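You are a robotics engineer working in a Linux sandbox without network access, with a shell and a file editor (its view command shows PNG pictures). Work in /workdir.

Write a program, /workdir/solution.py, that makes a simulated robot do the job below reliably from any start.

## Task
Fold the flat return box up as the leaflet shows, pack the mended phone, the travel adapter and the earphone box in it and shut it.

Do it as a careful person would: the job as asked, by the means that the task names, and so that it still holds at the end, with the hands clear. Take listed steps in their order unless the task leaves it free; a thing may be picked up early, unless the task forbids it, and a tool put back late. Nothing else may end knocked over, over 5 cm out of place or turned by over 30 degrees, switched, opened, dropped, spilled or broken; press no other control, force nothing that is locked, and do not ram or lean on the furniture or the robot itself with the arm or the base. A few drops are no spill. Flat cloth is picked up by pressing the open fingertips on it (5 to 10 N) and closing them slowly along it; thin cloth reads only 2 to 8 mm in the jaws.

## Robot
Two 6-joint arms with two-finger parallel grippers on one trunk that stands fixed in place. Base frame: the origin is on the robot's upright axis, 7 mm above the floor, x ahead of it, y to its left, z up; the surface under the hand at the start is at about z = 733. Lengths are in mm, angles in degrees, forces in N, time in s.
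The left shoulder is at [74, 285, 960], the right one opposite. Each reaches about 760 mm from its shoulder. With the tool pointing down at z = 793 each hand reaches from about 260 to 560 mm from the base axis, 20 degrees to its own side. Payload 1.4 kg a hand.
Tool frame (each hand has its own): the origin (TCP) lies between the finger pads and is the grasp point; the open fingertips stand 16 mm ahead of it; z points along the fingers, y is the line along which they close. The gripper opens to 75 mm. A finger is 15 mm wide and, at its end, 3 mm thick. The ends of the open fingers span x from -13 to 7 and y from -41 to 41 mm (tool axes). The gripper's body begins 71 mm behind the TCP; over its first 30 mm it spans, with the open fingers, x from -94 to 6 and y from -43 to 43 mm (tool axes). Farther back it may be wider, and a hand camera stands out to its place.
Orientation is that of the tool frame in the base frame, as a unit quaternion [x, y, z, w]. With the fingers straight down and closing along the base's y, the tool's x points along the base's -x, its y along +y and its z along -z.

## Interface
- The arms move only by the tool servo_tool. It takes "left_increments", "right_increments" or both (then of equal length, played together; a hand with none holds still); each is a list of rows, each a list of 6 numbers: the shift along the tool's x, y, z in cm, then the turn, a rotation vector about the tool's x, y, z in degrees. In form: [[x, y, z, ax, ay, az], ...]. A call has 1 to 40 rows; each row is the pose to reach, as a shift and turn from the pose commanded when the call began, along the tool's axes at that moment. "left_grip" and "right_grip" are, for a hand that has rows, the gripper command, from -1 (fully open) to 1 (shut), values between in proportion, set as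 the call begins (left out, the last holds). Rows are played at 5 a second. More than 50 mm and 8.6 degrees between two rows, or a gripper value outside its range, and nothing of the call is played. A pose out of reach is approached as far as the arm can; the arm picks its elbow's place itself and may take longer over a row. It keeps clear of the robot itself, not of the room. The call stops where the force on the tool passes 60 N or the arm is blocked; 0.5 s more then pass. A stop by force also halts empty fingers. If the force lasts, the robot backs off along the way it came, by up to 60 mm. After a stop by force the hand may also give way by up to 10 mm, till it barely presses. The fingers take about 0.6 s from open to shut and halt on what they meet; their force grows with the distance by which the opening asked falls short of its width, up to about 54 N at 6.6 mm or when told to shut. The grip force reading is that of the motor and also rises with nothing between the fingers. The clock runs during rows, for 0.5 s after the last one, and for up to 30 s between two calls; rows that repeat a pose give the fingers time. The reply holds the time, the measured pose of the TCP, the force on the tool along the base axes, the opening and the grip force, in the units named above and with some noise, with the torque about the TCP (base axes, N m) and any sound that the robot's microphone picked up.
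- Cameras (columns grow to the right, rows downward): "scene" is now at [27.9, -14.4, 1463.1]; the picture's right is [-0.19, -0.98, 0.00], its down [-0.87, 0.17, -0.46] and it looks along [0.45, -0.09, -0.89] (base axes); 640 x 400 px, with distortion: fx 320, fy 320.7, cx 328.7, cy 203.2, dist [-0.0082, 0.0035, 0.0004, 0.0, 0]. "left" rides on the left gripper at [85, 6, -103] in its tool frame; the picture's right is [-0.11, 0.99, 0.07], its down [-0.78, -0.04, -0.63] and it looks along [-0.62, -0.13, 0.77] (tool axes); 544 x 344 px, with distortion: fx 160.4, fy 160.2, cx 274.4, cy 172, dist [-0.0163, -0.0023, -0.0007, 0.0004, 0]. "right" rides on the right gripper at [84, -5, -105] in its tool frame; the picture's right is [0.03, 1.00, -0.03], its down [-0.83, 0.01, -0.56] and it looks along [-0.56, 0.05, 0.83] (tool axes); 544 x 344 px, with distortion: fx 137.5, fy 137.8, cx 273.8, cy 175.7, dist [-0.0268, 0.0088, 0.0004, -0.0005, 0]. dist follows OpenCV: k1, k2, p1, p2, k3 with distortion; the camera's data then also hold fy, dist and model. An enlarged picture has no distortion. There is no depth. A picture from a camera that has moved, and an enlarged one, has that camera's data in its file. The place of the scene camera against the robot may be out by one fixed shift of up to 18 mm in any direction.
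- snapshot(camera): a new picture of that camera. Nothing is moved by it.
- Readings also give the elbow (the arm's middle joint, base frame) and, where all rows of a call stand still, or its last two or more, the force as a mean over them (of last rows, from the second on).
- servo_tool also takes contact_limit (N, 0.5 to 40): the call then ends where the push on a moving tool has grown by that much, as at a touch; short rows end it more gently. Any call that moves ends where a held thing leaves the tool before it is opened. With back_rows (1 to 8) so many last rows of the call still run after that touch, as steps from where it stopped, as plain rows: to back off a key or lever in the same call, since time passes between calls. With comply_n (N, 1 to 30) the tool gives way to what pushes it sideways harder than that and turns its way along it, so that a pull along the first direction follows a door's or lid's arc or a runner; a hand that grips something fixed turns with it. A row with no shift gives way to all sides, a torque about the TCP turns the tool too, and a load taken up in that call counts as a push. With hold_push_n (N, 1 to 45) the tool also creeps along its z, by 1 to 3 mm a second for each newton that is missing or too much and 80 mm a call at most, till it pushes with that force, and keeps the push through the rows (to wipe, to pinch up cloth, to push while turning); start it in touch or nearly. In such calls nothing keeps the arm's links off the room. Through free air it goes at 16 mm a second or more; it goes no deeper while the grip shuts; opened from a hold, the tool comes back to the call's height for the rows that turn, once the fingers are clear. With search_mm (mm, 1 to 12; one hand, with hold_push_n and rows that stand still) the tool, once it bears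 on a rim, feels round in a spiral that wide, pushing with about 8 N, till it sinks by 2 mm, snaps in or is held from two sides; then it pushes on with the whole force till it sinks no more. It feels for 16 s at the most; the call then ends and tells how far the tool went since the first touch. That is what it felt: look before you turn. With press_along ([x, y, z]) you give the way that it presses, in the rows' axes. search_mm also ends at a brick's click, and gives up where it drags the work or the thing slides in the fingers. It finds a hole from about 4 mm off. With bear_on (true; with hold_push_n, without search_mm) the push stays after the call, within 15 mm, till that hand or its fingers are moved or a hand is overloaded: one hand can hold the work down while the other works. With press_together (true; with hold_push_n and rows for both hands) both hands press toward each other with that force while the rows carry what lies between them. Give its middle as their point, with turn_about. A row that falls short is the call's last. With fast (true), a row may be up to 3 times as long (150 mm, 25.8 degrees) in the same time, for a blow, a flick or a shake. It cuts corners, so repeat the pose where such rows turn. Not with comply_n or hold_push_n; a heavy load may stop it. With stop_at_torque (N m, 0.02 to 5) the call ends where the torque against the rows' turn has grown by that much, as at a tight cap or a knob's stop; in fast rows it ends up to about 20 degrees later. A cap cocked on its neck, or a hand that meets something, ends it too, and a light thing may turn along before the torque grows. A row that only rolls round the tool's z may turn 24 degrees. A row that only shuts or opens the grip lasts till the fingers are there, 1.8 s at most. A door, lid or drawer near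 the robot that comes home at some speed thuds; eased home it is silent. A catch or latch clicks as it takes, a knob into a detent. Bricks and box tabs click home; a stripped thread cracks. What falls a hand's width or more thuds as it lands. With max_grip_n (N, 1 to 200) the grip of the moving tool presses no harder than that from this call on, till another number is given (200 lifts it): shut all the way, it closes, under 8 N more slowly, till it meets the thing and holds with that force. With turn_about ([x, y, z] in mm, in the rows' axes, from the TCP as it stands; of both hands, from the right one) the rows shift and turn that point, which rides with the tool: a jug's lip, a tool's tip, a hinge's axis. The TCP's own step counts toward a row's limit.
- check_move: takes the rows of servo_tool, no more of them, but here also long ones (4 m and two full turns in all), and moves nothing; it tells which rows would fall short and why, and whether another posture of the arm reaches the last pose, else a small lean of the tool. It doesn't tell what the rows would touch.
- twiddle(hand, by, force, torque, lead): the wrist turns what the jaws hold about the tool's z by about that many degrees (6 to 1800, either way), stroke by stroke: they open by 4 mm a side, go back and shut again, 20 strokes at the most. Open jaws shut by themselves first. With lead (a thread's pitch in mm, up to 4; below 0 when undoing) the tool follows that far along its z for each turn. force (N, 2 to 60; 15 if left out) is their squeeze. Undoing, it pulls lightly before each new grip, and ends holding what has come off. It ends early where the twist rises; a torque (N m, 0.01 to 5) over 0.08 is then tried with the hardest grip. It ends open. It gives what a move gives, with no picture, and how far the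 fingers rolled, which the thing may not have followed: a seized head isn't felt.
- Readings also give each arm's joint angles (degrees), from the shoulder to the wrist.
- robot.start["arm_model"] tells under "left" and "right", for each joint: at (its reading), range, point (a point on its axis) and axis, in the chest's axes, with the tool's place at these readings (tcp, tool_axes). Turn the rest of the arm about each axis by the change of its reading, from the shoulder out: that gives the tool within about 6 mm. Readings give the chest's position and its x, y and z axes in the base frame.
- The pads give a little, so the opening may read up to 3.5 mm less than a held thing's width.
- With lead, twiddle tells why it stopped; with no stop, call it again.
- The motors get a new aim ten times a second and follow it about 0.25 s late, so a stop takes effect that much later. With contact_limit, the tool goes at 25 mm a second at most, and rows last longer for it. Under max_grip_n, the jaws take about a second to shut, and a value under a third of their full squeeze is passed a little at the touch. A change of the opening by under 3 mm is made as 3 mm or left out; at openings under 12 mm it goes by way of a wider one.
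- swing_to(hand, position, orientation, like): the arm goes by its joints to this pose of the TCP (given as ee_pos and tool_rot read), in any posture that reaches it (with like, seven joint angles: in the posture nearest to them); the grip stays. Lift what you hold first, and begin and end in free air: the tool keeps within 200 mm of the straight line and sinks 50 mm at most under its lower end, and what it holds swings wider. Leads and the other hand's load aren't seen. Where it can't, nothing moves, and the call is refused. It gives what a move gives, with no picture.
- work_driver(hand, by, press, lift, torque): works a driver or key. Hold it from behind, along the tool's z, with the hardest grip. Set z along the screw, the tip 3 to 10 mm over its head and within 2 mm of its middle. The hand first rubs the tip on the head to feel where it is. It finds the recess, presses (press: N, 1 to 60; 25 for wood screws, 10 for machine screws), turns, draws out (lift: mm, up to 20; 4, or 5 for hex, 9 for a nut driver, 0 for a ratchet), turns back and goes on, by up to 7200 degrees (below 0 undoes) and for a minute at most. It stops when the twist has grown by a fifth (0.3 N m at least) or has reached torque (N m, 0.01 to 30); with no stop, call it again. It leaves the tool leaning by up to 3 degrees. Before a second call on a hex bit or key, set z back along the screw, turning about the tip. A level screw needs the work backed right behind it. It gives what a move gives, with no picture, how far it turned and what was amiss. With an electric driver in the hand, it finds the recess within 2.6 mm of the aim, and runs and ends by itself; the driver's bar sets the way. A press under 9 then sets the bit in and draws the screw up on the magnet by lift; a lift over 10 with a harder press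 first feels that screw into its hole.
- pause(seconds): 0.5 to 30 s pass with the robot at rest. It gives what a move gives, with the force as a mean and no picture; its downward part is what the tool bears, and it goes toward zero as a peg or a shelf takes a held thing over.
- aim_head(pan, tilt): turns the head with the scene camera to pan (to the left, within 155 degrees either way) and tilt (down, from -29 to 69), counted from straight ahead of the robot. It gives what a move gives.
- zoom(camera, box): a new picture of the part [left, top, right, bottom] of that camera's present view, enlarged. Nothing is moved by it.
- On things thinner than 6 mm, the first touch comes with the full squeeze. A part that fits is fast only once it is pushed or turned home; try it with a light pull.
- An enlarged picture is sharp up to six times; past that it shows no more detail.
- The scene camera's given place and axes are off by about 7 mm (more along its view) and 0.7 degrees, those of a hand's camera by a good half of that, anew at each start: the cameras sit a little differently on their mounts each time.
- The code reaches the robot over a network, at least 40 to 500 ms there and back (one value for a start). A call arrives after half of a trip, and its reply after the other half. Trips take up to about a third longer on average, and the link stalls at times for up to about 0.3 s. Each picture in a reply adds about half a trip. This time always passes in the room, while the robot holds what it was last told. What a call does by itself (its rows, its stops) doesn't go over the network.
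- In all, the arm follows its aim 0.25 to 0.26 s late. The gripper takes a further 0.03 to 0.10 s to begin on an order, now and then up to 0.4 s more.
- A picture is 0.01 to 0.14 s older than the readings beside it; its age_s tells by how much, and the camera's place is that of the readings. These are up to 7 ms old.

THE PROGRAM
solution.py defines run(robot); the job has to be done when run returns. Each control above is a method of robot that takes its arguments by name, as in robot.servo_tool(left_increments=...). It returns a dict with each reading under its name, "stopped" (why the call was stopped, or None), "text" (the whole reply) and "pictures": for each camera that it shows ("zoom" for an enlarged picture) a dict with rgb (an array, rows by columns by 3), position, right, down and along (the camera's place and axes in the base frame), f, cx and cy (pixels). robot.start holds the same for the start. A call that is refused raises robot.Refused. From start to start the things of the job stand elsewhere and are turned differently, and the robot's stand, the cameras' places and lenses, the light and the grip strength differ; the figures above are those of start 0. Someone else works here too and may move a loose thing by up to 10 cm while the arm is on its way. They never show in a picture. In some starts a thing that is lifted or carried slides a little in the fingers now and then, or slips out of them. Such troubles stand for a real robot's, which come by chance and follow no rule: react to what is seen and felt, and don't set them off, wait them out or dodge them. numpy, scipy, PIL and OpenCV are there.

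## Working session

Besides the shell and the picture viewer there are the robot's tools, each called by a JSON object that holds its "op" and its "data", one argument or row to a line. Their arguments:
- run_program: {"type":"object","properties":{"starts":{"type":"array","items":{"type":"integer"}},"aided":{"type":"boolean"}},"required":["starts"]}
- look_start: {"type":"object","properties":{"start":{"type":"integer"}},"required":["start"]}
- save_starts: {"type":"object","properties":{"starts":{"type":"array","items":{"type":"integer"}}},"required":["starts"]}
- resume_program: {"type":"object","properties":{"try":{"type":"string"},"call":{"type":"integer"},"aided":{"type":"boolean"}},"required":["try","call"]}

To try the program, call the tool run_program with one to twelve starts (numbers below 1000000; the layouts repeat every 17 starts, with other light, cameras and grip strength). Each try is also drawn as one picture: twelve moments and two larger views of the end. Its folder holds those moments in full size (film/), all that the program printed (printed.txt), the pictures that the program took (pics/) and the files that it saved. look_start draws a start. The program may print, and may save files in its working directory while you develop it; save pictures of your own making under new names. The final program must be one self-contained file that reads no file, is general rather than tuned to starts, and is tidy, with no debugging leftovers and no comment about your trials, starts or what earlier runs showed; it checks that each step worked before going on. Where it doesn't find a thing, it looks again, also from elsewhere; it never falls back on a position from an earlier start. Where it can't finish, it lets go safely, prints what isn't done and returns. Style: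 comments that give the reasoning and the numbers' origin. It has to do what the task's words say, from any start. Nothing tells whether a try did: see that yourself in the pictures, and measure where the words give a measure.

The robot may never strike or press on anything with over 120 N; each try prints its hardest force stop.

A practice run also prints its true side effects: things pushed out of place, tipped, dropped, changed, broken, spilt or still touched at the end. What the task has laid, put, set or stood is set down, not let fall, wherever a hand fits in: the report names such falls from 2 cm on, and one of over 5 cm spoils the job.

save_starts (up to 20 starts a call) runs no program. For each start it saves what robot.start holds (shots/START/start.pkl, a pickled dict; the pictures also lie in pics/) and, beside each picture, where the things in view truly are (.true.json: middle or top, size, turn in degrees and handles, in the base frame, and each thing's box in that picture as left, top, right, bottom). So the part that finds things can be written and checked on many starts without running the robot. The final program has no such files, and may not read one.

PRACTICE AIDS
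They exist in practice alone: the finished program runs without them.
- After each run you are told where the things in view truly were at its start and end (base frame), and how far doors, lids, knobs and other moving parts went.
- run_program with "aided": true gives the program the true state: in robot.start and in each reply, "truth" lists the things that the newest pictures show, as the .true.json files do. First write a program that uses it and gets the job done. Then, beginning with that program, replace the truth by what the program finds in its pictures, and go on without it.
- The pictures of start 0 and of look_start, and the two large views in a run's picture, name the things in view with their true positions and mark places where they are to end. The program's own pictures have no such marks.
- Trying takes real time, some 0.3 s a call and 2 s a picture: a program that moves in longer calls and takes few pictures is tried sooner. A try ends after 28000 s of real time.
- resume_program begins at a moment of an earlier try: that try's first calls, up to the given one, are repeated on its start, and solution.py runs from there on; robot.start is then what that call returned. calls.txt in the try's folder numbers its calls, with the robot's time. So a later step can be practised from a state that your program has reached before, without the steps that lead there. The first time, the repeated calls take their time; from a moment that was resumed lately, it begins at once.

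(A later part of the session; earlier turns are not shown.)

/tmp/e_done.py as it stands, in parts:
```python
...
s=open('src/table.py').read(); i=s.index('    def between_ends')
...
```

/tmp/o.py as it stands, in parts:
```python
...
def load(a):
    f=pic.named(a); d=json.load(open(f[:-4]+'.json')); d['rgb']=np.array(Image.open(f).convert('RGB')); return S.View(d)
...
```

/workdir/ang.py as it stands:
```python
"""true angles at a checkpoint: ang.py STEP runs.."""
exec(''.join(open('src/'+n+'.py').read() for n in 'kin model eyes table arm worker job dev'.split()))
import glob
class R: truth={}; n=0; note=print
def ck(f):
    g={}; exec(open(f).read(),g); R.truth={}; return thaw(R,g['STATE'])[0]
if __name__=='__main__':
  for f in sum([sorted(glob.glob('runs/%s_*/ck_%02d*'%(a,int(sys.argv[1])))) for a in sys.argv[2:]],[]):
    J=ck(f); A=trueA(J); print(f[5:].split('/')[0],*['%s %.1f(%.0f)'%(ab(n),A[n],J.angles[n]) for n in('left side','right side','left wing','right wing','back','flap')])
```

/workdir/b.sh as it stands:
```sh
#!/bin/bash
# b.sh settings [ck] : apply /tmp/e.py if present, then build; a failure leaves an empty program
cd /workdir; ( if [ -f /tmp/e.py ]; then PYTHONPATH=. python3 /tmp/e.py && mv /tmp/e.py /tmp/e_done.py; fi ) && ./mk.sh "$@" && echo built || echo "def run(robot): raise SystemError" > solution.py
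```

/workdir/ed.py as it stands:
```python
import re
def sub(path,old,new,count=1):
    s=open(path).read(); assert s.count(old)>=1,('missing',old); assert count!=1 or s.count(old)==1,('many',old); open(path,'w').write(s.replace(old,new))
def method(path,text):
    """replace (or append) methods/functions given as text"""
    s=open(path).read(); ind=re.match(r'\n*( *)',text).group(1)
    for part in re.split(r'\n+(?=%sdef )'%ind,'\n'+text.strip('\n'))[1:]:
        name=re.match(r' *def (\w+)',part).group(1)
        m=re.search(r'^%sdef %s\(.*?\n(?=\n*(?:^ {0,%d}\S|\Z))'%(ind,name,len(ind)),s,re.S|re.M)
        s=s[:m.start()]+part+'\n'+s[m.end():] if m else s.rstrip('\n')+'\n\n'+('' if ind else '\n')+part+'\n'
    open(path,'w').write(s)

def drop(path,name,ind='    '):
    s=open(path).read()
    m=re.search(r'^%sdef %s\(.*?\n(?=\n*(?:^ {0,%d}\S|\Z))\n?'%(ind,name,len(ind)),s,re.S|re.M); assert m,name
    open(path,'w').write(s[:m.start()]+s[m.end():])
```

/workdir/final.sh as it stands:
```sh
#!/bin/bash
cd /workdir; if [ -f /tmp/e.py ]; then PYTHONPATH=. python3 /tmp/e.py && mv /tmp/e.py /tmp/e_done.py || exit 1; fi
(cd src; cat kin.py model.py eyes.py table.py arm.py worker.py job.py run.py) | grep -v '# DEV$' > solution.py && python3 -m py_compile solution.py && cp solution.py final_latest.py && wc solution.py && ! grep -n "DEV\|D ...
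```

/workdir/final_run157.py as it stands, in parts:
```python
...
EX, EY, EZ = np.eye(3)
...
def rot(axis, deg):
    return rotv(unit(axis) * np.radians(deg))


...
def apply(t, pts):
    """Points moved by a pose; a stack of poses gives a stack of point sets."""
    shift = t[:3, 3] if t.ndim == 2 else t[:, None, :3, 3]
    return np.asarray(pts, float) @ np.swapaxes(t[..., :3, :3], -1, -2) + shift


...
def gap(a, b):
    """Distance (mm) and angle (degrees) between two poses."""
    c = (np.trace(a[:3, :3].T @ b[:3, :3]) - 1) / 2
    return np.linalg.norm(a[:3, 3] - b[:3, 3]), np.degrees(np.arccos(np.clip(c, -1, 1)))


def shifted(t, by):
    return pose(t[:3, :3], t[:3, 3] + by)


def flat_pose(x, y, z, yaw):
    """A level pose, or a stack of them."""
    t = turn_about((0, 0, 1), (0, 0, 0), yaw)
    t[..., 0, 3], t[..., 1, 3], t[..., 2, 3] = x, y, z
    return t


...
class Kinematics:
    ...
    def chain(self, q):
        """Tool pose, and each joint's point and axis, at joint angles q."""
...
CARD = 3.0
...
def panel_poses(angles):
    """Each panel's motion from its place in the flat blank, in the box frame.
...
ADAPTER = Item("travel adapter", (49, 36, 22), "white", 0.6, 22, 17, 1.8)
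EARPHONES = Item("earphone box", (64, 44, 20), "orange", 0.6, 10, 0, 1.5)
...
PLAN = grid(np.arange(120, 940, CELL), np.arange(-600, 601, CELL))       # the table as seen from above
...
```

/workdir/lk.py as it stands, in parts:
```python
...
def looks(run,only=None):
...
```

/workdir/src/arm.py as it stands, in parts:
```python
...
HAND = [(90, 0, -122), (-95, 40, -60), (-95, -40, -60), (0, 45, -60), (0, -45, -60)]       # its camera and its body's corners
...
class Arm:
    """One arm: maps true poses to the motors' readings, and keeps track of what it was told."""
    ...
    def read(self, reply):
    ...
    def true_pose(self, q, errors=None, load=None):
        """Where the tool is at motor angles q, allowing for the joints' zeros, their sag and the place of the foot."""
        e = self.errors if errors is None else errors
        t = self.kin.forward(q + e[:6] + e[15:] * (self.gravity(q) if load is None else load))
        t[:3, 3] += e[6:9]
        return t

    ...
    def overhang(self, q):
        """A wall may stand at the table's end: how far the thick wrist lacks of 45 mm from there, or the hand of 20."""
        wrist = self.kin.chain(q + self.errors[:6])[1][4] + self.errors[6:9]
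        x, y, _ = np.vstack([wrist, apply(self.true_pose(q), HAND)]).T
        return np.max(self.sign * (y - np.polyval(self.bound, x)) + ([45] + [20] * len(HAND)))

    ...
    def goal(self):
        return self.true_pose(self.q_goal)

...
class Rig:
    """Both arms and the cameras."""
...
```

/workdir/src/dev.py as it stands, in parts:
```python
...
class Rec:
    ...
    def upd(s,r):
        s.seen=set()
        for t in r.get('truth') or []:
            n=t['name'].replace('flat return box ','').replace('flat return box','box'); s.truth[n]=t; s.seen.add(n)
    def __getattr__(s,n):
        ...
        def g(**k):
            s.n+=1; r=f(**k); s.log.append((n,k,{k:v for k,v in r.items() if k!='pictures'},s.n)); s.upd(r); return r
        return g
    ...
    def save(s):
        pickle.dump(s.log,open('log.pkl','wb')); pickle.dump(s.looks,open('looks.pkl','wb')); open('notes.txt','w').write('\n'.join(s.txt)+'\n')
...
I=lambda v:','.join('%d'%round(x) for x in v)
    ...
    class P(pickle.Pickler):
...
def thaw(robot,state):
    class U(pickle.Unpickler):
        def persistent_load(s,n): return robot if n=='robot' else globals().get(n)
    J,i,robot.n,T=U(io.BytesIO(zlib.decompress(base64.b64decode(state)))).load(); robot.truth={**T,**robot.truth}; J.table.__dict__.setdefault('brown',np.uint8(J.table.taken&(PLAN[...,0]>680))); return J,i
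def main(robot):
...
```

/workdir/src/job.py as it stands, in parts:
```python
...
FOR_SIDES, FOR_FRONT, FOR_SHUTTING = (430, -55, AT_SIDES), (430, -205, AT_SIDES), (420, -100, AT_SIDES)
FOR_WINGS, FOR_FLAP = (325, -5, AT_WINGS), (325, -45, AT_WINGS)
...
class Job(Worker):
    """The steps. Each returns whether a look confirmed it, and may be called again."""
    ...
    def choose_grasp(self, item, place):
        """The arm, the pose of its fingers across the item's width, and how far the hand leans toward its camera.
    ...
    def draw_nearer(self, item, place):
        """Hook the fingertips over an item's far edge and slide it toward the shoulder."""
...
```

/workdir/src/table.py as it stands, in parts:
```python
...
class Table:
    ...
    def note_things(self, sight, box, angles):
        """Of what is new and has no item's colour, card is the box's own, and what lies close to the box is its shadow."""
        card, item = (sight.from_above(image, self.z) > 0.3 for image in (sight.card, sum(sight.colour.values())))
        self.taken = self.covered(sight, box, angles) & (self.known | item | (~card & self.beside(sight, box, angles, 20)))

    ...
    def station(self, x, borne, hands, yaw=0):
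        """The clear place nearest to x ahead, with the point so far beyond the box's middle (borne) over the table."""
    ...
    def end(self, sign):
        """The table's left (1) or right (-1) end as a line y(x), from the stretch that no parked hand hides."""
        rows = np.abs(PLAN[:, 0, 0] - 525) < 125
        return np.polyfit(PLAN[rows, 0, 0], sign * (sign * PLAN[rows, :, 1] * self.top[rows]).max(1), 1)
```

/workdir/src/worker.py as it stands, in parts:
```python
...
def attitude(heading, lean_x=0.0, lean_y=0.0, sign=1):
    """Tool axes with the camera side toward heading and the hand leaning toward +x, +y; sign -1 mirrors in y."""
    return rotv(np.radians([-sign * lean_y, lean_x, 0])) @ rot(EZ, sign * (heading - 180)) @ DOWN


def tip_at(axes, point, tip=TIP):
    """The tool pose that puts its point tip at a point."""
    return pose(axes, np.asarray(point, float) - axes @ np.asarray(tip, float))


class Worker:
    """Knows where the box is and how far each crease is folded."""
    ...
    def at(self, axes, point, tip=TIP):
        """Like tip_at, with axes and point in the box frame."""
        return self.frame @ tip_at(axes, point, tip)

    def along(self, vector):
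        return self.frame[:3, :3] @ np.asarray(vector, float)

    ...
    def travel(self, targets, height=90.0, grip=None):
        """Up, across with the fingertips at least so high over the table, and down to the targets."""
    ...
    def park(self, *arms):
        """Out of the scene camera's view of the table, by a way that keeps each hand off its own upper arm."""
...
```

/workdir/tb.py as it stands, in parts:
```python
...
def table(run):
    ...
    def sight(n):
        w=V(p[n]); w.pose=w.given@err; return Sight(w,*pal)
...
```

```bash
cd /workdir; ls /tmp/e.py 2>&1; diff -r old/src_run157 src | grep -c '^[<>]'; cat src/table.py; cat > tb2.py <<'E'
"""old and new station for each survey of dev runs"""
from tb import *
import sys
g=dict(globals()); exec(open('old/src_run157/table.py').read(),g); Old=g['Table']
ims=[]
for run in sys.argv[1:]:
    d='runs/%s_start%s'%tuple(run.split('_')); T,box,sight,p=table(run); looks=pickle.load(open(d+'/looks.pkl','rb'))
    calls=[l.split() for l in open(d+'/calls.txt') if l[0].isdigit()]; n0=[int(c[0]) for c in calls if c[3]=='aim_head'][-1]+1
    O=Old(sight(n0),box); out=[]
    for n in sorted(k for k,v in p.items() if 'scene' in v and k>n0):
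        l=[l for l in looks if l['n']<n][-1]; s=sight(n)
        for t in(T,O): t.note_things(s,l['box'],l['angles'])
        out.append('%d[%s|%s]'%(n,*[I([t.station(*f)[1,3] for f in(FOR_FRONT,FOR_WINGS,FOR_SHUTTING)]) for t in(O,T)]))
        ims.append((int((T.taken!=O.taken).sum()),run,n,np.uint8(np.dstack([O.taken*255,T.top*70+T.taken*185,T.taken*255]))[::-1,::-1]))
    print(run,'ends',I([np.polyval(T.end(s),500) for s in(1,-1)]),*out)
ims.sort(key=lambda x:-x[0]); ims=ims[:6]; print([x[:3] for x in ims])
Image.fromarray(np.vstack([np.hstack([x[3] for x in ims[i:i+3]]) for i in(0,3)])).save('pics/a.png')
E
python3 tb.py | grep -v '^\[[0-9 ]*\. '; timeout 500 python3 tb2.py 156_134 156_140 156_142 156_168 155_139 142_111 142_113 135_102 135_95
```

```text
ls: cannot access '/tmp/e.py': No such file or directory
59


# ---------------------------------------------------------------- the table
class Table:
    """Where the table bears the box and where other things stand, from a picture with the arms out of the way."""

    def __init__(self, sight, box):
        self.z = z = box[2, 3]
        bare = cv2.morphologyEx(np.uint8(sight.from_above(cv2.erode(sight.table, disc(1)), z) > 0.5), cv2.MORPH_OPEN, disc(2))
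        # The floor may have the table's colour, but the table's dark rim parts them. The blank may cut
        # the top in two, so all parts that reach its middle count, and the hull closes the gaps.
        parts = cv2.connectedComponents(bare, connectivity=4)[1]
        top = np.isin(parts, parts[(bare > 0) & (np.abs(PLAN[..., 0] - 500) < 120) & (np.abs(PLAN[..., 1]) < 430)])
        self.top = cv2.fillConvexPoly(np.zeros_like(bare), cv2.convexHull(cv2.findNonZero(np.uint8(top))), 1)
        self.brown = cv2.dilate(np.uint8((sight.from_above(sight.card, z) > 0.3) & self.beside(sight, box, {})), disc(2))
        self.taken = self.covered(sight, box, {})
        self.known = cv2.dilate(np.uint8(self.taken), disc(2)) > 0

    def beside(self, sight, box, angles, pixels=3):
        return sight.from_above(cv2.dilate(sight.box_mask(box, angles), disc(pixels)), self.z) < 0.5

    def covered(self, sight, box, angles):
        return (cv2.erode(self.top, disc(3)) > 0) & (sight.from_above(sight.table, self.z) < 0.3) & self.beside(sight, box, angles)

    def note_things(self, sight, box, angles):
        """Of what is new and has no item's colour, card is the box's own, and what lies close to the box is its shadow."""
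        card, item = (sight.from_above(image, self.z) > 0.3 for image in (sight.card, sum(sight.colour.values())))
        self.taken = self.covered(sight, box, angles) & (self.known | item | (~card & self.beside(sight, box, angles, 20)))

    def lookalikes(self, view):
        """Where, in an enlarged picture, other things have the card's colour, as the leaflet's drawings have."""
        rows, columns = np.array([0, 0, 200, 200]), np.array([0, 300, 0, 300])
        warp = cv2.getPerspectiveTransform(np.float32([columns, rows]).T, np.float32(view.project(PLAN[rows, columns] + self.z * EZ)))
        return cv2.warpPerspective(self.brown, warp, view.rgb.shape[1::-1])

    def clash(self, yaw, hands):
        """For each place of the box: how much the blank and the room for the hands, with 35 mm round them, cover other things."""
        depth = np.max([depth_in(yaw, *part) for part in ((-128, 125, 141), (-177, 268, 88), (135, 245, 128), hands)], 0)
        return summed(self.taken, np.clip(1 + depth / 35, 0, 2) ** 3)

    def station(self, x, borne, hands, yaw=0):
        """The clear place nearest to x ahead, with the point so far beyond the box's middle (borne) over the table."""
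        off_top = summed(1 - self.top, depth_in(0, borne - 3, borne + 3, 70) > 0)
        near_end = summed(1 - self.top, depth_in(0, 130, 170, 370) > 0)          # at the wings, a wrist stands 300 mm to the side
        ahead = PLAN[..., 0] - x          # too near is worse than too far: the hands would meet the shoulder plate
        detour = (ahead / np.where(ahead > 0, 2, 0.5)) ** 2 + ((PLAN[..., 1] + 5) / 8) ** 2
        cost = self.clash(yaw, hands) + 100 * (off_top + near_end) + detour
        return flat_pose(*PLAN[np.unravel_index(cost.argmin(), cost.shape)][:2], self.z, yaw)

    def room(self, point):
        """How far a point is from other things and from the table's rim."""
        return np.linalg.norm(PLAN[self.taken | (self.top == 0)][:, :2] - point[:2], axis=1).min()

    def end(self, sign):
        """The table's left (1) or right (-1) end as a line y(x), from the stretch that no parked hand hides."""
        rows = np.abs(PLAN[:, 0, 0] - 525) < 125
        return np.polyfit(PLAN[rows, 0, 0], sign * (sign * PLAN[rows, :, 1] * self.top[rows]).max(1), 1)
[ 4.28545845e+02 -1.97453129e-01  7.52505647e+02]
212 [327.45717466  -5.89311934] [328.  -4.]
214 [327.76376546  -5.81139686] [328.  -4.]
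156_134 ends 571,-502 69[-48,-96,-44|-48,-96,-44] 87[-28,-68,-20|-28,-68,-20] 144[-28,-68,-20|-28,-68,-20] 195[-28,-68,-20|-28,-68,-20] 247[-28,-68,-20|-28,-68,-20] 257[-28,-68,-20|-28,-68,-20] 330[-28,-68,-16|-28,-68,-20] 357[-28,-64,-20|-28,-64,-20] 394[-28,-68,-20|-28,-68,-20] 489[-28,36,-4|-28,-4,-4] 490[-28,36,-4|-28,-4,-4]
156_140 ends 595,-481 69[-4,-32,-4|-4,-32,-4] 200[-4,-32,-4|-4,-32,-4] 210[-4,-32,0|-4,-32,-4] 296[0,-32,4|-4,-32,-4] 333[-4,-36,-4|-4,-36,-4] 428[-4,-4,-4|-4,-4,-4]
156_142 ends 573,-492 69[-8,-48,-8|-8,-48,-8] 89[-8,-32,-4|-8,-32,-4] 182[-8,-28,-4|-8,-28,-4] 234[-8,-32,-4|-8,-32,-4] 244[-8,-32,-4|-8,-32,-4] 315[-8,-28,-4|-8,-28,-4] 342[-8,-28,-4|-8,-28,-4] 457[56,-4,-4|56,-4,-4]
156_168 ends 581,-500 69[-48,-100,-48|-48,-100,-48] 86[-32,-60,-20|-32,-60,-20] 220[-32,-60,-20|-32,-60,-20] 230[-28,-48,-20|-32,-60,-20] 232[-28,-48,-20|-32,-60,-20] 326[-36,-60,-44|-32,-60,-20] 392[-4,16,16|-4,-4,-4] 393[-4,12,-4|-4,-4,-4] 430[-4,-4,-4|-4,-4,-4] 431[-4,-4,-4|-4,-4,-4] 464[-4,-4,-4|-4,-4,-4] 527[-4,-4,-4|-4,-4,-4]
155_139 ends 600,-419 69[-20,-36,-16|-20,-36,-16] 161[-20,-36,-16|-20,-36,-16] 214[-20,-36,-16|-20,-36,-16] 310[-20,-36,-16|-20,-36,-16] 410[60,84,84|4,-4,-4] 411[60,84,84|4,-4,-4]
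142_111 ends 600,-420 160[20,4,0|20,4,0] 212[20,4,0|20,4,0] 306[20,4,0|20,4,0] 409[20,-4,-4|20,-4,-4]
142_113 ends 600,-426 168[-4,-16,-4|-4,-16,-4] 220[-4,-16,-4|-4,-16,-4] 319[-4,-16,-4|-4,-16,-4] 422[80,80,80|-4,-4,-4] 423[80,80,80|-4,-4,-4]
135_102 ends 600,-422 209[-4,-4,-4|-4,-4,-4] 306[-4,-116,-4|-4,-4,-4] 405[76,76,76|-4,-4,-4] 406[72,72,72|-4,-4,-4]
135_95 ends 550,-531 121[-40,-24,-44|-40,-24,-44] 134[-12,-8,-16|-32,-24,-40] 144[-36,-24,-44|-36,-24,-44] 237[-36,-24,-44|-36,-24,-44] 316[-24,-16,-24|-36,-24,-44] 343[-32,-24,-36|-36,-24,-44] 441[-4,-8,-4|-4,-8,-4] 442[-4,-8,-4|-4,-8,-4] 508[-4,-8,-4|-4,-8,-4] 509[-4,-8,-4|-4,-8,-4] 510[-4,-8,-4|-4,-8,-4] 541[4,-8,-4|-4,-8,-4] 542[8,-8,-4|-4,-8,-4] 543[8,-8,-4|-4,-8,-4] 624[-16,-8,-16|-4,-8,-4]
[(365, '135_95', 343), (319, '135_95', 316), (289, '135_95', 624), (280, '135_95', 543), (279, '135_95', 542), (278, '135_95', 508)]
```

View /workdir/pics/a.png

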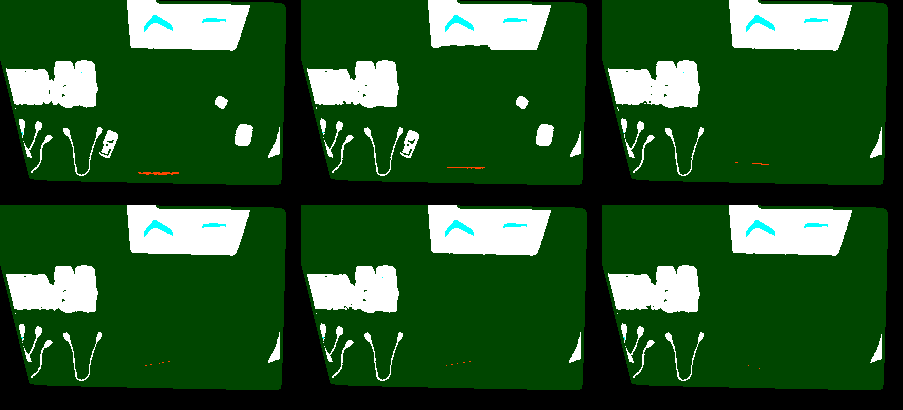

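```bash
cd /workdir && cat > /tmp/e.py <<'E'
from ed import *
sub('src/dev.py',"PLAN[...,0]>680))); return J,i","PLAN[...,0]>680))); J.table.__dict__.setdefault('known',J.table.taken); [a.__dict__.setdefault('bound',J.table.end(a.sign)) for a in J.rig.arms]; return J,i")
sub('src/dev.py',"s.upd(r); return r","s.upd(r); [s.note('LEANT',l) for l in r.get('text','').splitlines() if 'leant' in l]; return r")
E
./b.sh "TRIES=6"; cat > wall4.py <<'E'
from ang import *
from multiprocessing import Pool
J=ck(sorted(glob.glob('runs/130_start94/ck_*'))[12]); a=J.rig.right; z=J.box[2,3]
class Rb:
    note=lambda *a:0
rows=[]
def play(G,aims,grips=None,**o): pass
Rig.play=play; _aim=Arm.aim
def aim(arm,q,push):
    if arm is a: rows.append(q)
    arm.q=q; return _aim(arm,q,push)
Arm.aim=aim; Worker.say=lambda *a:0
def between_ends(points): return all(J.table.top[np.linalg.norm(PLAN[..., :2] - (np.clip(x, 400, 650), y), axis=-1) < 35].all() for x, y, _ in points)
def one(c):
    x,d,yaw,it=c; it=(ADAPTER,EARPHONES)[it]; place=flat_pose(x,np.polyval(a.bound,x)+d,z,yaw); J.box=flat_pose(420,-4,z,0)
    new=J.choose_grasp(it,place); b=a.bound; a.bound=(0,-900); hr=Job.has_room
    Job.has_room=lambda s,t: hr(s,t) and between_ends(apply(t,HAND)); old=J.choose_grasp(it,place); Job.has_room=hr; a.bound=b
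    hook=False
    if not new:
        keep=a.q.copy()
        try: J.draw_nearer(it,place); hook=True
        except Failed: pass
        a.q=keep; a.q_goal=keep.copy()
    return 'G' if new else ('h' if hook else '-').upper() if old else ('h' if hook else '.')
if __name__=='__main__':
    print('bound',np.polyval(a.bound,[330,550]))
    for y in (0,-25,-45,-65):
        J.box=flat_pose(335,y,z,0); J.travel({a:J.at(attitude(180,0,0,-1),(50,-100,100))}); J.park(a); parked=a.goal[:3,3]; rows.clear(); s=-1
        t=shifted(J.box@panel_poses({"back":4.5,'right wing':34})['right wing']@tip_at(rot(EX,90)@attitude(180,-12),(200,-104,CARD/2)),J.along((0,-32,0)))
        J.travel({a:t},height=110); P=[a.true_pose(q) for q in rows]
        print(y,'park',I(parked),'max overhang %.0f'%max(map(a.overhang,rows)),'miss %.0f'%gap(a.goal,t)[0],'row',np.round(np.max([gap(u,v) for u,v in zip(P,P[1:])],0)))
    J.park(a)
    cases=[(x,d,yaw,k%2) for x in(330,450,570,680) for d in(45,70,100) for k,yaw in enumerate(range(0,180,30))]
    with Pool(4) as p: r=p.map(one,cases)
    for i in range(0,len(r),18): print(cases[i][0],*[''.join(r[i+j:i+j+6]) for j in(0,6,12)])
E
timeout 550 python3 wall4.py
```

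```text
built
bound [-429.05200071 -404.69804336]
0 park 250,-346,930 max overhang -0 miss 0 row [30.  5.]
-25 park 250,-346,930 max overhang -0 miss 0 row [30.  5.]
-45 park 250,-346,930 max overhang -0 miss 0 row [30.  5.]
-65 park 250,-346,930 max overhang -0 miss 2 row [30.  5.]
330 GGG... GGGGGG GGGGGG
450 GGG... GGGGGG GGGGGG
570 G.G... GGGGGG GGGGGG
680 G..... GGhhh. GGhhGG
```

```bash
cd /workdir && cat > /tmp/e.py <<'E'
from ed import *
method('src/arm.py','''    def overhang(self, q):
        """By how many mm the arm is too near the table's end, where a wall may stand."""
        wrist = self.kin.chain(q + self.errors[:6])[1][4] + self.errors[6:9]
        x, y, _ = np.vstack([wrist, apply(self.true_pose(q), HAND)]).T
        radii = np.array([40, 15, 0, 0, 0, 0])          # of the wrist's motor and the camera's housing
        return np.max(self.sign * (y - np.polyval(self.bound, x)) + radii) + 5
''')
E
./b.sh "TRIES=6"; timeout 550 python3 wall4.py; sed -n '/def overhang/,/def margin/p' src/arm.py
```

```text
built
bound [-429.05200071 -404.69804336]
0 park 250,-357,930 max overhang -2 miss 0 row [30.  5.]
-25 park 250,-357,930 max overhang -2 miss 0 row [30.  5.]
-45 park 250,-357,930 max overhang -2 miss 0 row [30.  5.]
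-65 park 250,-357,930 max overhang -0 miss 2 row [30.  5.]
330 GGGGGG GGGGGG GGGGGG
450 GGGGGG GGGGGG GGGGGG
570 GGGGGG GGGGGG GGGGGG
680 G..... GGhhG. GGhhGG
    def overhang(self, q):
        """By how many mm the arm is too near the table's end, where a wall may stand."""
        wrist = self.kin.chain(q + self.errors[:6])[1][4] + self.errors[6:9]
        x, y, _ = np.vstack([wrist, apply(self.true_pose(q), HAND)]).T
        radii = np.array([40, 15, 0, 0, 0, 0])          # of the wrist's motor and the camera's housing
        return np.max(self.sign * (y - np.polyval(self.bound, x)) + radii) + 5

    def steer(self, target, near):
        """Like reach, but the hand gives way inward where it would touch a wall."""
        q = self.reach(target, near)
        lack = 0 if q is None else self.overhang(q)
        return q if lack <= 0 else self.reach(shifted(target, -self.sign * lack * EY), q)

    def margin(self, q):
```

{"op": "run_program", "data": {
  "starts": [170,94,113,102],
  "aided": true
}}

```text
start 170: the program ran to its end; ended at 1100 s after 484 calls; force stops 0; side effects: none; picture: runs/159_start170/film.png
truly, at the start (base frame, mm): flat return box middle [382.0, 5.0, 735.0], turned -134.0 degrees; mended phone middle [324.0, 227.0, 742.0], turned 143.0 degrees; flat return box inside top [383.0, 3.0, 736.0], turned -134.0 degrees; travel adapter middle [528.0, -341.0, 745.0], turned 60.0 degrees; earphone box middle [386.0, -300.0, 743.0], turned -143.0 degrees; flat return box front wall middle [313.0, 72.0, 735.0], turned to -0.0 degrees (shut 90.0, open 0.0); flat return box wall top middle [293.0, 91.0, 735.0], turned to -0.0 degrees (shut 90.0, open 0.0); flat return box inner wall middle [273.0, 110.0, 735.0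], turned to -0.0 degrees (shut 90.0, open 0.0); flat return box right back ear middle [371.0, -145.0, 735.0], turned to 0.0 degrees (shut 90.0, open 0.0); flat return box left front ear middle [393.0, 156.0, 735.0], turned to -0.0 degrees (shut 90.0, open 0.0); flat return box right front ear middle [232.0, -11.0, 735.0], turned to -0.0 degrees (shut 90.0, open 0.0); flat return box right lid wing middle [446.0, -203.0, 735.0], turned to 0.0 degrees (shut 90.0, open 0.0); flat return box left side middle [463.0, 88.0, 735.0], turned to 0.0 degrees (shut 90.0, open 0.0); flat return box right side middle [302.0, -79.0, 735.0], turned to 0.0 degrees (shut 90.0, open 0.0); flat return box back wall middle [451.0, -62.0, 735.0], turned to -0.0 degrees (shut 90.0, open 0.0); flat return box left back ear middle [532.0, 22.0, 735.0], turned to 0.0 degrees (shut 90.0, open 0.0)
truly, at the end (base frame, mm): flat return box middle [409.0, -9.0, 735.0], turned -90.0 degrees; blue charging lead middle [326.0, 347.0, 736.0]; green charging lead middle [323.0, 496.0, 736.0]; narrow green plug middle [410.0, 443.0, 737.0], turned -96.0 degrees; narrow blue plug middle [422.0, 335.0, 737.0], turned -84.0 degrees; wide blue plug middle [439.0, 354.0, 738.0], turned -91.0 degrees; wide green plug middle [440.0, 508.0, 738.0], turned -97.0 degrees; flat return box right side middle [409.0, -100.0, 760.0], turned to 89.7 degrees (shut 90.0, open 0.0); flat return box right lid wing middle [414.0, -95.0, 762.0], turned to 91.8 degrees (shut 90.0, open 0.0); flat return box left side middle [410.0, 83.0, 760.0], turned to 89.6 degrees (shut 90.0, open 0.0); flat return box left lid wing middle [414.0, 77.0, 762.0], turned to 95.0 degrees (shut 90.0, open 0.0); charger switch middle [546.0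, 574.0, 796.0], slid to 0.0 (shut 0.0, open 14.0); flat return box wall top middle [341.0, -9.0, 784.0], turned to 92.7 degrees (shut 90.0, open 0.0); flat return box front wall middle [338.0, -9.0, 760.0], turned to 89.4 degrees (shut 90.0, open 0.0); flat return box inner wall middle [345.0, -9.0, 759.0], turned to 86.5 degrees (shut 90.0, open 0.0); flat return box lid flap middle [349.0, -9.0, 757.0], turned to 85.6 degrees (shut 90.0, open 0.0)
truly, parts that move: flat return box front wall turns from 90 (shut) to 0 (open) degrees: -0 at the start, -0 to 90.6 on the way, 89.4 at the end; flat return box wall top turns from 90 (shut) to 0 (open) degrees: -0 at the start, -0 to 98.3 on the way, 92.7 at the end; flat return box inner wall turns from 90 (shut) to 0 (open) degrees: -0 at the start, -0 to 110.1 on the way, 86.5 at the end; flat return box right back ear turns from 90 (shut) to 0 (open) degrees: 0 at the start, -76.7 to 149.9 on the way, 89.5 at the end; flat return box left front ear turns from 90 (shut) to 0 (open) degrees: -0 at the start, -77 to 153.2 on the way, 89.6 at the end; flat return box right front ear turns from 90 (shut) to 0 (open) degrees: -0 at the start, -76.7 to 150 on the way, 89.6 at the end; flat return box right lid wing turns from 90 (shut) to 0 (open) degrees: 0 at the start, 0 to 159.7 on the way, 91.8 at the end; flat return box left side turns from 90 (shut) to 0 (open) degrees: 0 at the start, 0 to 160.5 on the way, 89.6 at the end

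start 94: the program ran to its end; ended at 1190 s after 505 calls; force stops 0; side effects: none; picture: runs/159_start94/film.png
truly, at the start (base frame, mm): flat return box middle [459.0, 4.0, 743.0], turned -90.0 degrees; mended phone middle [354.0, 244.0, 750.0], turned -31.0 degrees; flat return box inside top [461.0, 4.0, 745.0], turned -90.0 degrees; travel adapter middle [520.0, -229.0, 753.0], turned 150.0 degrees; earphone box middle [326.0, -193.0, 753.0], turned 164.0 degrees; flat return box left front ear middle [362.0, 120.0, 743.0], turned to -0.0 degrees (shut 90.0, open 0.0); flat return box right front ear middle [361.0, -112.0, 743.0], turned to -0.0 degrees (shut 90.0, open 0.0); flat return box inner wall middle [307.0, 5.0, 743.0], turned to -0.0 degrees (shut 90.0, open 0.0); flat return box wall top middle [335.0, 5.0, 743.0], turned to -0.0 degrees (shut 90.0, open 0.0); flat return box front wall middle [363.0, 4.0, 743.0], turned to -0.0 degrees (shut 90.0, open 0.0); flat return box left side middle [460.0, 120.0, 743.0], turned to 0.0 degrees (shut 90.0, open 0.0); flat return box right side middle [458.0, -112.0, 743.0], turned to 0.0 degrees (shut 90.0, open 0.0); narrow blue plug middle [384.0, 331.0, 746.0], turned -88.0 degrees; flat return box left back ear middle [555.0, 119.0, 743.0], turned to 0.0 degrees (shut 90.0, open 0.0); flat return box right back ear middle [554.0, -113.0, 743.0], turned to 0.0 degrees (shut 90.0, open 0.0); flat return box back wall middle [555.0, 3.0, 743.0], turned to -0.0 degrees (shut 90.0, open 0.0)
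truly, at the end (base frame, mm): flat return box inside top [408.0, -7.0, 745.0], turned -89.0 degrees; blue charging lead middle [295.0, 396.0, 744.0]; green charging lead middle [301.0, 492.0, 744.0]; narrow blue plug middle [384.0, 331.0, 746.0], turned -88.0 degrees; wide blue plug middle [409.0, 458.0, 746.0], turned -74.0 degrees; flat return box right side middle [408.0, -98.0, 768.0], turned to 90.9 degrees (shut 90.0, open 0.0); flat return box right lid wing middle [412.0, -92.0, 772.0], turned to 95.1 degrees (shut 90.0, open 0.0); flat return box left side middle [405.0, 85.0, 768.0], turned to 89.9 degrees (shut 90.0, open 0.0); flat return box left lid wing middle [410.0, 79.0, 772.0], turned to 94.1 degrees (shut 90.0, open 0.0); charger switch middle [530.0, 593.0, 805.0], slid to 0.0 (shut 0.0, open 14.0); flat return box wall top middle [338.0, -8.0, 792.0], turned to 92.6 degrees (shut 90.0, open 0.0); flat return box front wall middle [334.0, -8.0, 768.0], turned to 89.4 degrees (shut 90.0, open 0.0); flat return box inner wall middle [342.0, -8.0, 768.0], turned to 86.6 degrees (shut 90.0, open 0.0); flat return box lid flap middle [346.0, -8.0, 768.0], turned to 85.3 degrees (shut 90.0, open 0.0); flat return box lid middle [413.0, -7.0, 790.0], turned to 94.4 degrees (shut 90.0, open 0.0); flat return box back wall middle [479.0, -6.0, 768.0], turned to 87.6 degrees (shut 90.0, open 0.0)
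truly, parts that move: flat return box left front ear turns from 90 (shut) to 0 (open) degrees: -0 at the start, -76.4 to 151 on the way, 89.6 at the end; flat return box right front ear turns from 90 (shut) to 0 (open) degrees: -0 at the start, -76.8 to 153.9 on the way, 89.6 at the end; flat return box inner wall turns from 90 (shut) to 0 (open) degrees: -0 at the start, -0 to 101.3 on the way, 86.6 at the end; flat return box wall top turns from 90 (shut) to 0 (open) degrees: -0 at the start, -0 to 98.3 on the way, 92.6 at the end; flat return box front wall turns from 90 (shut) to 0 (open) degrees: -0 at the start, -0 to 90.6 on the way, 89.4 at the end; flat return box left side turns from 90 (shut) to 0 (open) degrees: 0 at the start, 0 to 160.3 on the way, 89.9 at the end; flat return box right side turns from 90 (shut) to 0 (open) degrees: 0 at the start, 0 to 160.5 on the way, 90.9 at the end; flat return box left back ear turns from 90 (shut) to 0 (open) degrees: 0 at the start, -76.3 to 145.2 on the way, 89.4 at the end

start 113: the program ran to its end; ended at 1096 s after 475 calls; force stops 0; side effects: none; picture: runs/159_start113/film.png
truly, at the start (base frame, mm): flat return box middle [421.0, -94.0, 750.0], turned -89.0 degrees; mended phone middle [589.0, 217.0, 757.0], turned -1.0 degrees; flat return box inside top [423.0, -94.0, 752.0], turned -89.0 degrees; travel adapter middle [514.0, -287.0, 759.0], turned -6.0 degrees; earphone box middle [317.0, -340.0, 759.0], turned 3.0 degrees; flat return box right front ear middle [326.0, -212.0, 750.0], turned to -0.0 degrees (shut 90.0, open 0.0); flat return box right side middle [424.0, -210.0, 750.0], turned to 0.0 degrees (shut 90.0, open 0.0); flat return box left front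 ear middle [322.0, 20.0, 750.0], turned to -0.0 degrees (shut 90.0, open 0.0); flat return box front wall middle [325.0, -96.0, 750.0], turned to -0.0 degrees (shut 90.0, open 0.0); flat return box right back ear middle [519.0, -208.0, 750.0], turned to 0.0 degrees (shut 90.0, open 0.0); flat return box wall top middle [297.0, -96.0, 750.0], turned to -0.0 degrees (shut 90.0, open 0.0); flat return box inner wall middle [270.0, -97.0, 750.0], turned to -0.0 degrees (shut 90.0, open 0.0); flat return box left side middle [419.0, 22.0, 750.0], turned to 0.0 degrees (shut 90.0, open 0.0); flat return box back wall middle [518.0, -92.0, 750.0], turned to -0.0 degrees (shut 90.0, open 0.0); flat return box right lid wing middle [614.0, -196.0, 750.0], turned to 0.0 degrees (shut 90.0, open 0.0); flat return box left back ear middle [515.0, 24.0, 750.0], turned to 0.0 degrees (shut 90.0, open 0.0)
truly, at the end (base frame, mm): blue charging lead middle [397.0, 369.0, 751.0]; green charging lead middle [345.0, 506.0, 751.0]; narrow green plug middle [455.0, 434.0, 752.0], turned -116.0 degrees; narrow blue plug middle [491.0, 355.0, 752.0], turned -72.0 degrees; wide blue plug middle [511.0, 406.0, 753.0], turned -80.0 degrees; flat return box right side middle [413.0, -93.0, 775.0], turned to 89.6 degrees (shut 90.0, open 0.0); flat return box right lid wing middle [417.0, -88.0, 777.0], turned to 92.3 degrees (shut 90.0, open 0.0); flat return box left side middle [411.0, 90.0, 775.0], turned to 89.6 degrees (shut 90.0, open 0.0); flat return box left lid wing middle [414.0, 84.0, 777.0], turned to 95.1 degrees (shut 90.0, open 0.0); flat return box wall top middle [343.0, -2.0, 799.0], turned to 92.5 degrees (shut 90.0, open 0.0); flat return box front wall middle [340.0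, -2.0, 775.0], turned to 89.4 degrees (shut 90.0, open 0.0); flat return box inner wall middle [347.0, -2.0, 775.0], turned to 86.7 degrees (shut 90.0, open 0.0); flat return box lid flap middle [351.0, -2.0, 772.0], turned to 86.5 degrees (shut 90.0, open 0.0); flat return box right back ear middle [481.0, -65.0, 775.0], turned to 89.5 degrees (shut 90.0, open 0.0); flat return box left back ear middle [480.0, 63.0, 775.0], turned to 89.5 degrees (shut 90.0, open 0.0); charger switch middle [599.0, 571.0, 811.0], slid to 0.0 (shut 0.0, open 14.0)
truly, parts that move: flat return box right front ear turns from 90 (shut) to 0 (open) degrees: -0 at the start, -76 to 151.8 on the way, 89.6 at the end; flat return box right side turns from 90 (shut) to 0 (open) degrees: 0 at the start, 0 to 160.2 on the way, 89.6 at the end; flat return box left front ear turns from 90 (shut) to 0 (open) degrees: -0 at the start, -76.2 to 151.5 on the way, 89.6 at the end; flat return box front wall turns from 90 (shut) to 0 (open) degrees: -0 at the start, -0 to 90.6 on the way, 89.4 at the end; flat return box right back ear turns from 90 (shut) to 0 (open) degrees: 0 at the start, -75.9 to 146.6 on the way, 89.5 at the end; flat return box wall top turns from 90 (shut) to 0 (open) degrees: -0 at the start, -0 to 98.1 on the way, 92.5 at the end; flat return box inner wall turns from 90 (shut) to 0 (open) degrees: -0 at the start, -0 to 102.2 on the way, 86.7 at the end; flat return box left side turns from 90 (shut) to 0 (open) degrees: 0 at the start, 0 to 160.3 on the way, 89.6 at the end

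start 102: the program ran to its end; ended at 1189 s after 469 calls; force stops 0; side effects: none; picture: runs/159_start102/film.png
truly, at the start (base frame, mm): flat return box middle [382.0, 5.0, 735.0], turned -134.0 degrees; mended phone middle [324.0, 227.0, 742.0], turned 143.0 degrees; flat return box inside top [383.0, 3.0, 736.0], turned -134.0 degrees; travel adapter middle [528.0, -341.0, 745.0], turned 60.0 degrees; earphone box middle [386.0, -300.0, 743.0], turned -143.0 degrees; flat return box front wall middle [313.0, 72.0, 735.0], turned to -0.0 degrees (shut 90.0, open 0.0); flat return box right front ear middle [232.0, -11.0, 735.0], turned to -0.0 degrees (shut 90.0, open 0.0); flat return box wall top middle [293.0, 91.0, 735.0], turned to -0.0 degrees (shut 90.0, open 0.0); flat return box inner wall middle [273.0, 110.0, 735.0], turned to -0.0 degrees (shut 90.0, open 0.0); flat return box right back ear middle [371.0, -145.0, 735.0], turned to 0.0 degrees (shut 90.0, open 0.0); flat return box right side middle [302.0, -79.0, 735.0], turned to 0.0 degrees (shut 90.0, open 0.0); flat return box right lid wing middle [446.0, -203.0, 735.0], turned to 0.0 degrees (shut 90.0, open 0.0); flat return box left front ear middle [393.0, 156.0, 735.0], turned to -0.0 degrees (shut 90.0, open 0.0); flat return box left side middle [463.0, 88.0, 735.0], turned to 0.0 degrees (shut 90.0, open 0.0); flat return box back wall middle [451.0, -62.0, 735.0], turned to -0.0 degrees (shut 90.0, open 0.0); flat return box lid middle [517.0, -125.0, 735.0], turned to -0.0 degrees (shut 90.0, open 0.0)
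truly, at the end (base frame, mm): flat return box middle [397.0, -7.0, 735.0], turned -89.0 degrees; blue charging lead middle [326.0, 347.0, 736.0]; green charging lead middle [322.0, 495.0, 736.0]; narrow blue plug middle [422.0, 335.0, 737.0], turned -84.0 degrees; narrow green plug middle [410.0, 443.0, 737.0], turned -96.0 degrees; wide blue plug middle [438.0, 354.0, 738.0], turned -93.0 degrees; wide green plug middle [440.0, 507.0, 738.0], turned -96.0 degrees; flat return box right side middle [399.0, -98.0, 760.0], turned to 90.0 degrees (shut 90.0, open 0.0); flat return box left side middle [395.0, 85.0, 760.0], turned to 90.0 degrees (shut 90.0, open 0.0); flat return box right lid wing middle [403.0, -92.0, 765.0], turned to 94.4 degrees (shut 90.0, open 0.0); flat return box left lid wing middle [399.0, 78.0, 765.0], turned to 98.1 degrees (shut 90.0, open 0.0); charger switch middle [546.0, 574.0, 796.0], slid to 0.0 (shut 0.0, open 14.0); flat return box wall top middle [328.0, -8.0, 784.0], turned to 92.8 degrees (shut 90.0, open 0.0); flat return box front wall middle [325.0, -8.0, 760.0], turned to 89.4 degrees (shut 90.0, open 0.0); flat return box lid flap middle [337.0, -8.0, 763.0], turned to 86.9 degrees (shut 90.0, open 0.0); flat return box inner wall middle [332.0, -8.0, 759.0], turned to 86.4 degrees (shut 90.0, open 0.0)
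truly, parts that move: flat return box front wall turns from 90 (shut) to 0 (open) degrees: -0 at the start, -0 to 90.6 on the way, 89.4 at the end; flat return box right front ear turns from 90 (shut) to 0 (open) degrees: -0 at the start, -76.6 to 152.1 on the way, 89.6 at the end; flat return box wall top turns from 90 (shut) to 0 (open) degrees: -0 at the start, -0 to 98.4 on the way, 92.8 at the end; flat return box inner wall turns from 90 (shut) to 0 (open) degrees: -0 at the start, -0 to 106 on the way, 86.4 at the end; flat return box right back ear turns from 90 (shut) to 0 (open) degrees: 0 at the start, -76.6 to 147.9 on the way, 89.4 at the end; flat return box right side turns from 90 (shut) to 0 (open) degrees: 0 at the start, 0 to 160.4 on the way, 90 at the end; flat return box right lid wing turns from 90 (shut) to 0 (open) degrees: 0 at the start, 0 to 162.9 on the way, 94.4 at the end; flat return box left front ear turns from 90 (shut) to 0 (open) degrees: -0 at the start, -77 to 151.1 on the way, 89.6 at the end
```

```bash
cd /workdir; for d in runs/159_*; do echo "$d: $(grep -c LEANT $d/notes.txt) leant; $(grep -E 'AGAIN|STOP|DONE|GAVE|EXC' $d/notes.txt | cut -c1-90 | tr '\n' '|')"; done; python3 - <<'E'
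import glob,pickle,re,collections
c=collections.Counter()
for f in glob.glob('runs/159_*/log.pkl')+glob.glob('runs/156_*/log.pkl'):
    for n,k,r,i in pickle.load(open(f,'rb')):
        for l in r.get('text','').splitlines():
            if not re.match(r'(t|left_\w+|right_\w+|(left|right)_joint angles|chest \w+|head pan, tilt):|(left|right) joints allow',l): c[re.sub(r'-?\d+\.?\d*','#',l)[:120]]+=1
for k,v in c.most_common(25): print(v,k)
E
```

```text
runs/159_start102: 0 leant; 466 DONE|
runs/159_start113: 0 leant; 472 DONE|
runs/159_start170: 0 leant; 481 DONE|
runs/159_start94: 0 leant; 83 AGAIN make_room it did not hold|502 DONE|
817 left_mean force: [#, #, #]
817 right_mean force: [#, #, #]
612 # times; it has an f, cx and cy of its own
478 taken
12 stopped in row # (left hand): the held thing left the tool; the commanded pose is now the measured one
8 heard: click, click
2 stopped in row # (right hand): the held thing left the tool; the commanded pose is now the measured one
```

```bash
cd /workdir && ./final.sh; echo rc=$?; python3 - <<'E'
import ast,re
s=open('solution.py').read(); t=ast.parse(s)
names=[n.name for n in ast.walk(t) if isinstance(n,(ast.FunctionDef,ast.ClassDef))]+[x.id for n in t.body if isinstance(n,ast.Assign) for x in ast.walk(n.targets[0]) if isinstance(x,ast.Name)]
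print('unused',[n for n in names if len(re.findall(r'\b'+n+r'\b',s))<2 and n not in('run','__init__')])
print('files/truth',re.findall(r'open\(|pickle|\["truth"\]|\.truth|imwrite|\.save\(',s),'longest line',max(map(len,s.splitlines())))
E
sed -n 1,24p solution.py
```

```text
  2024  15057 115473 solution.py
rc=0
unused []
files/truth [] longest line 156
"""Fold the flat return box as its leaflet shows, pack the phone, the travel adapter and the earphone box, and shut it.

Three things shape the program.
- The arms are soft and their readings are off by millimetres and degrees. So each is calibrated by its own camera on the
  flat blank, and forces are made by commanding a known distance beyond the goal.
- Folded card springs back: a crease keeps about 0.55 of its bend beyond 10 degrees, more if it is held there. So each
  panel is pushed well past the angle at which it is to stay, while the other hand pins the light sheet down.
- The box is a known die-cut with fifteen creases. That model is fitted to the pictures after each step, which tells both
  where the box is and whether the fold has held. A step that has not is done again.

Lengths are in mm, angles in degrees, forces in N; a pose is a 4 x 4 matrix. Points of the box come from the die-cut.
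Headings and leans of a hand are those that keep its body and camera off the raised panels and off the other hand.
"""
import re
from collections import namedtuple
from contextlib import suppress
from itertools import product

import cv2
import numpy as np
from scipy.optimize import differential_evolution
from scipy.spatial.transform import Rotation

# ---------------------------------------------------------------- geometry
```

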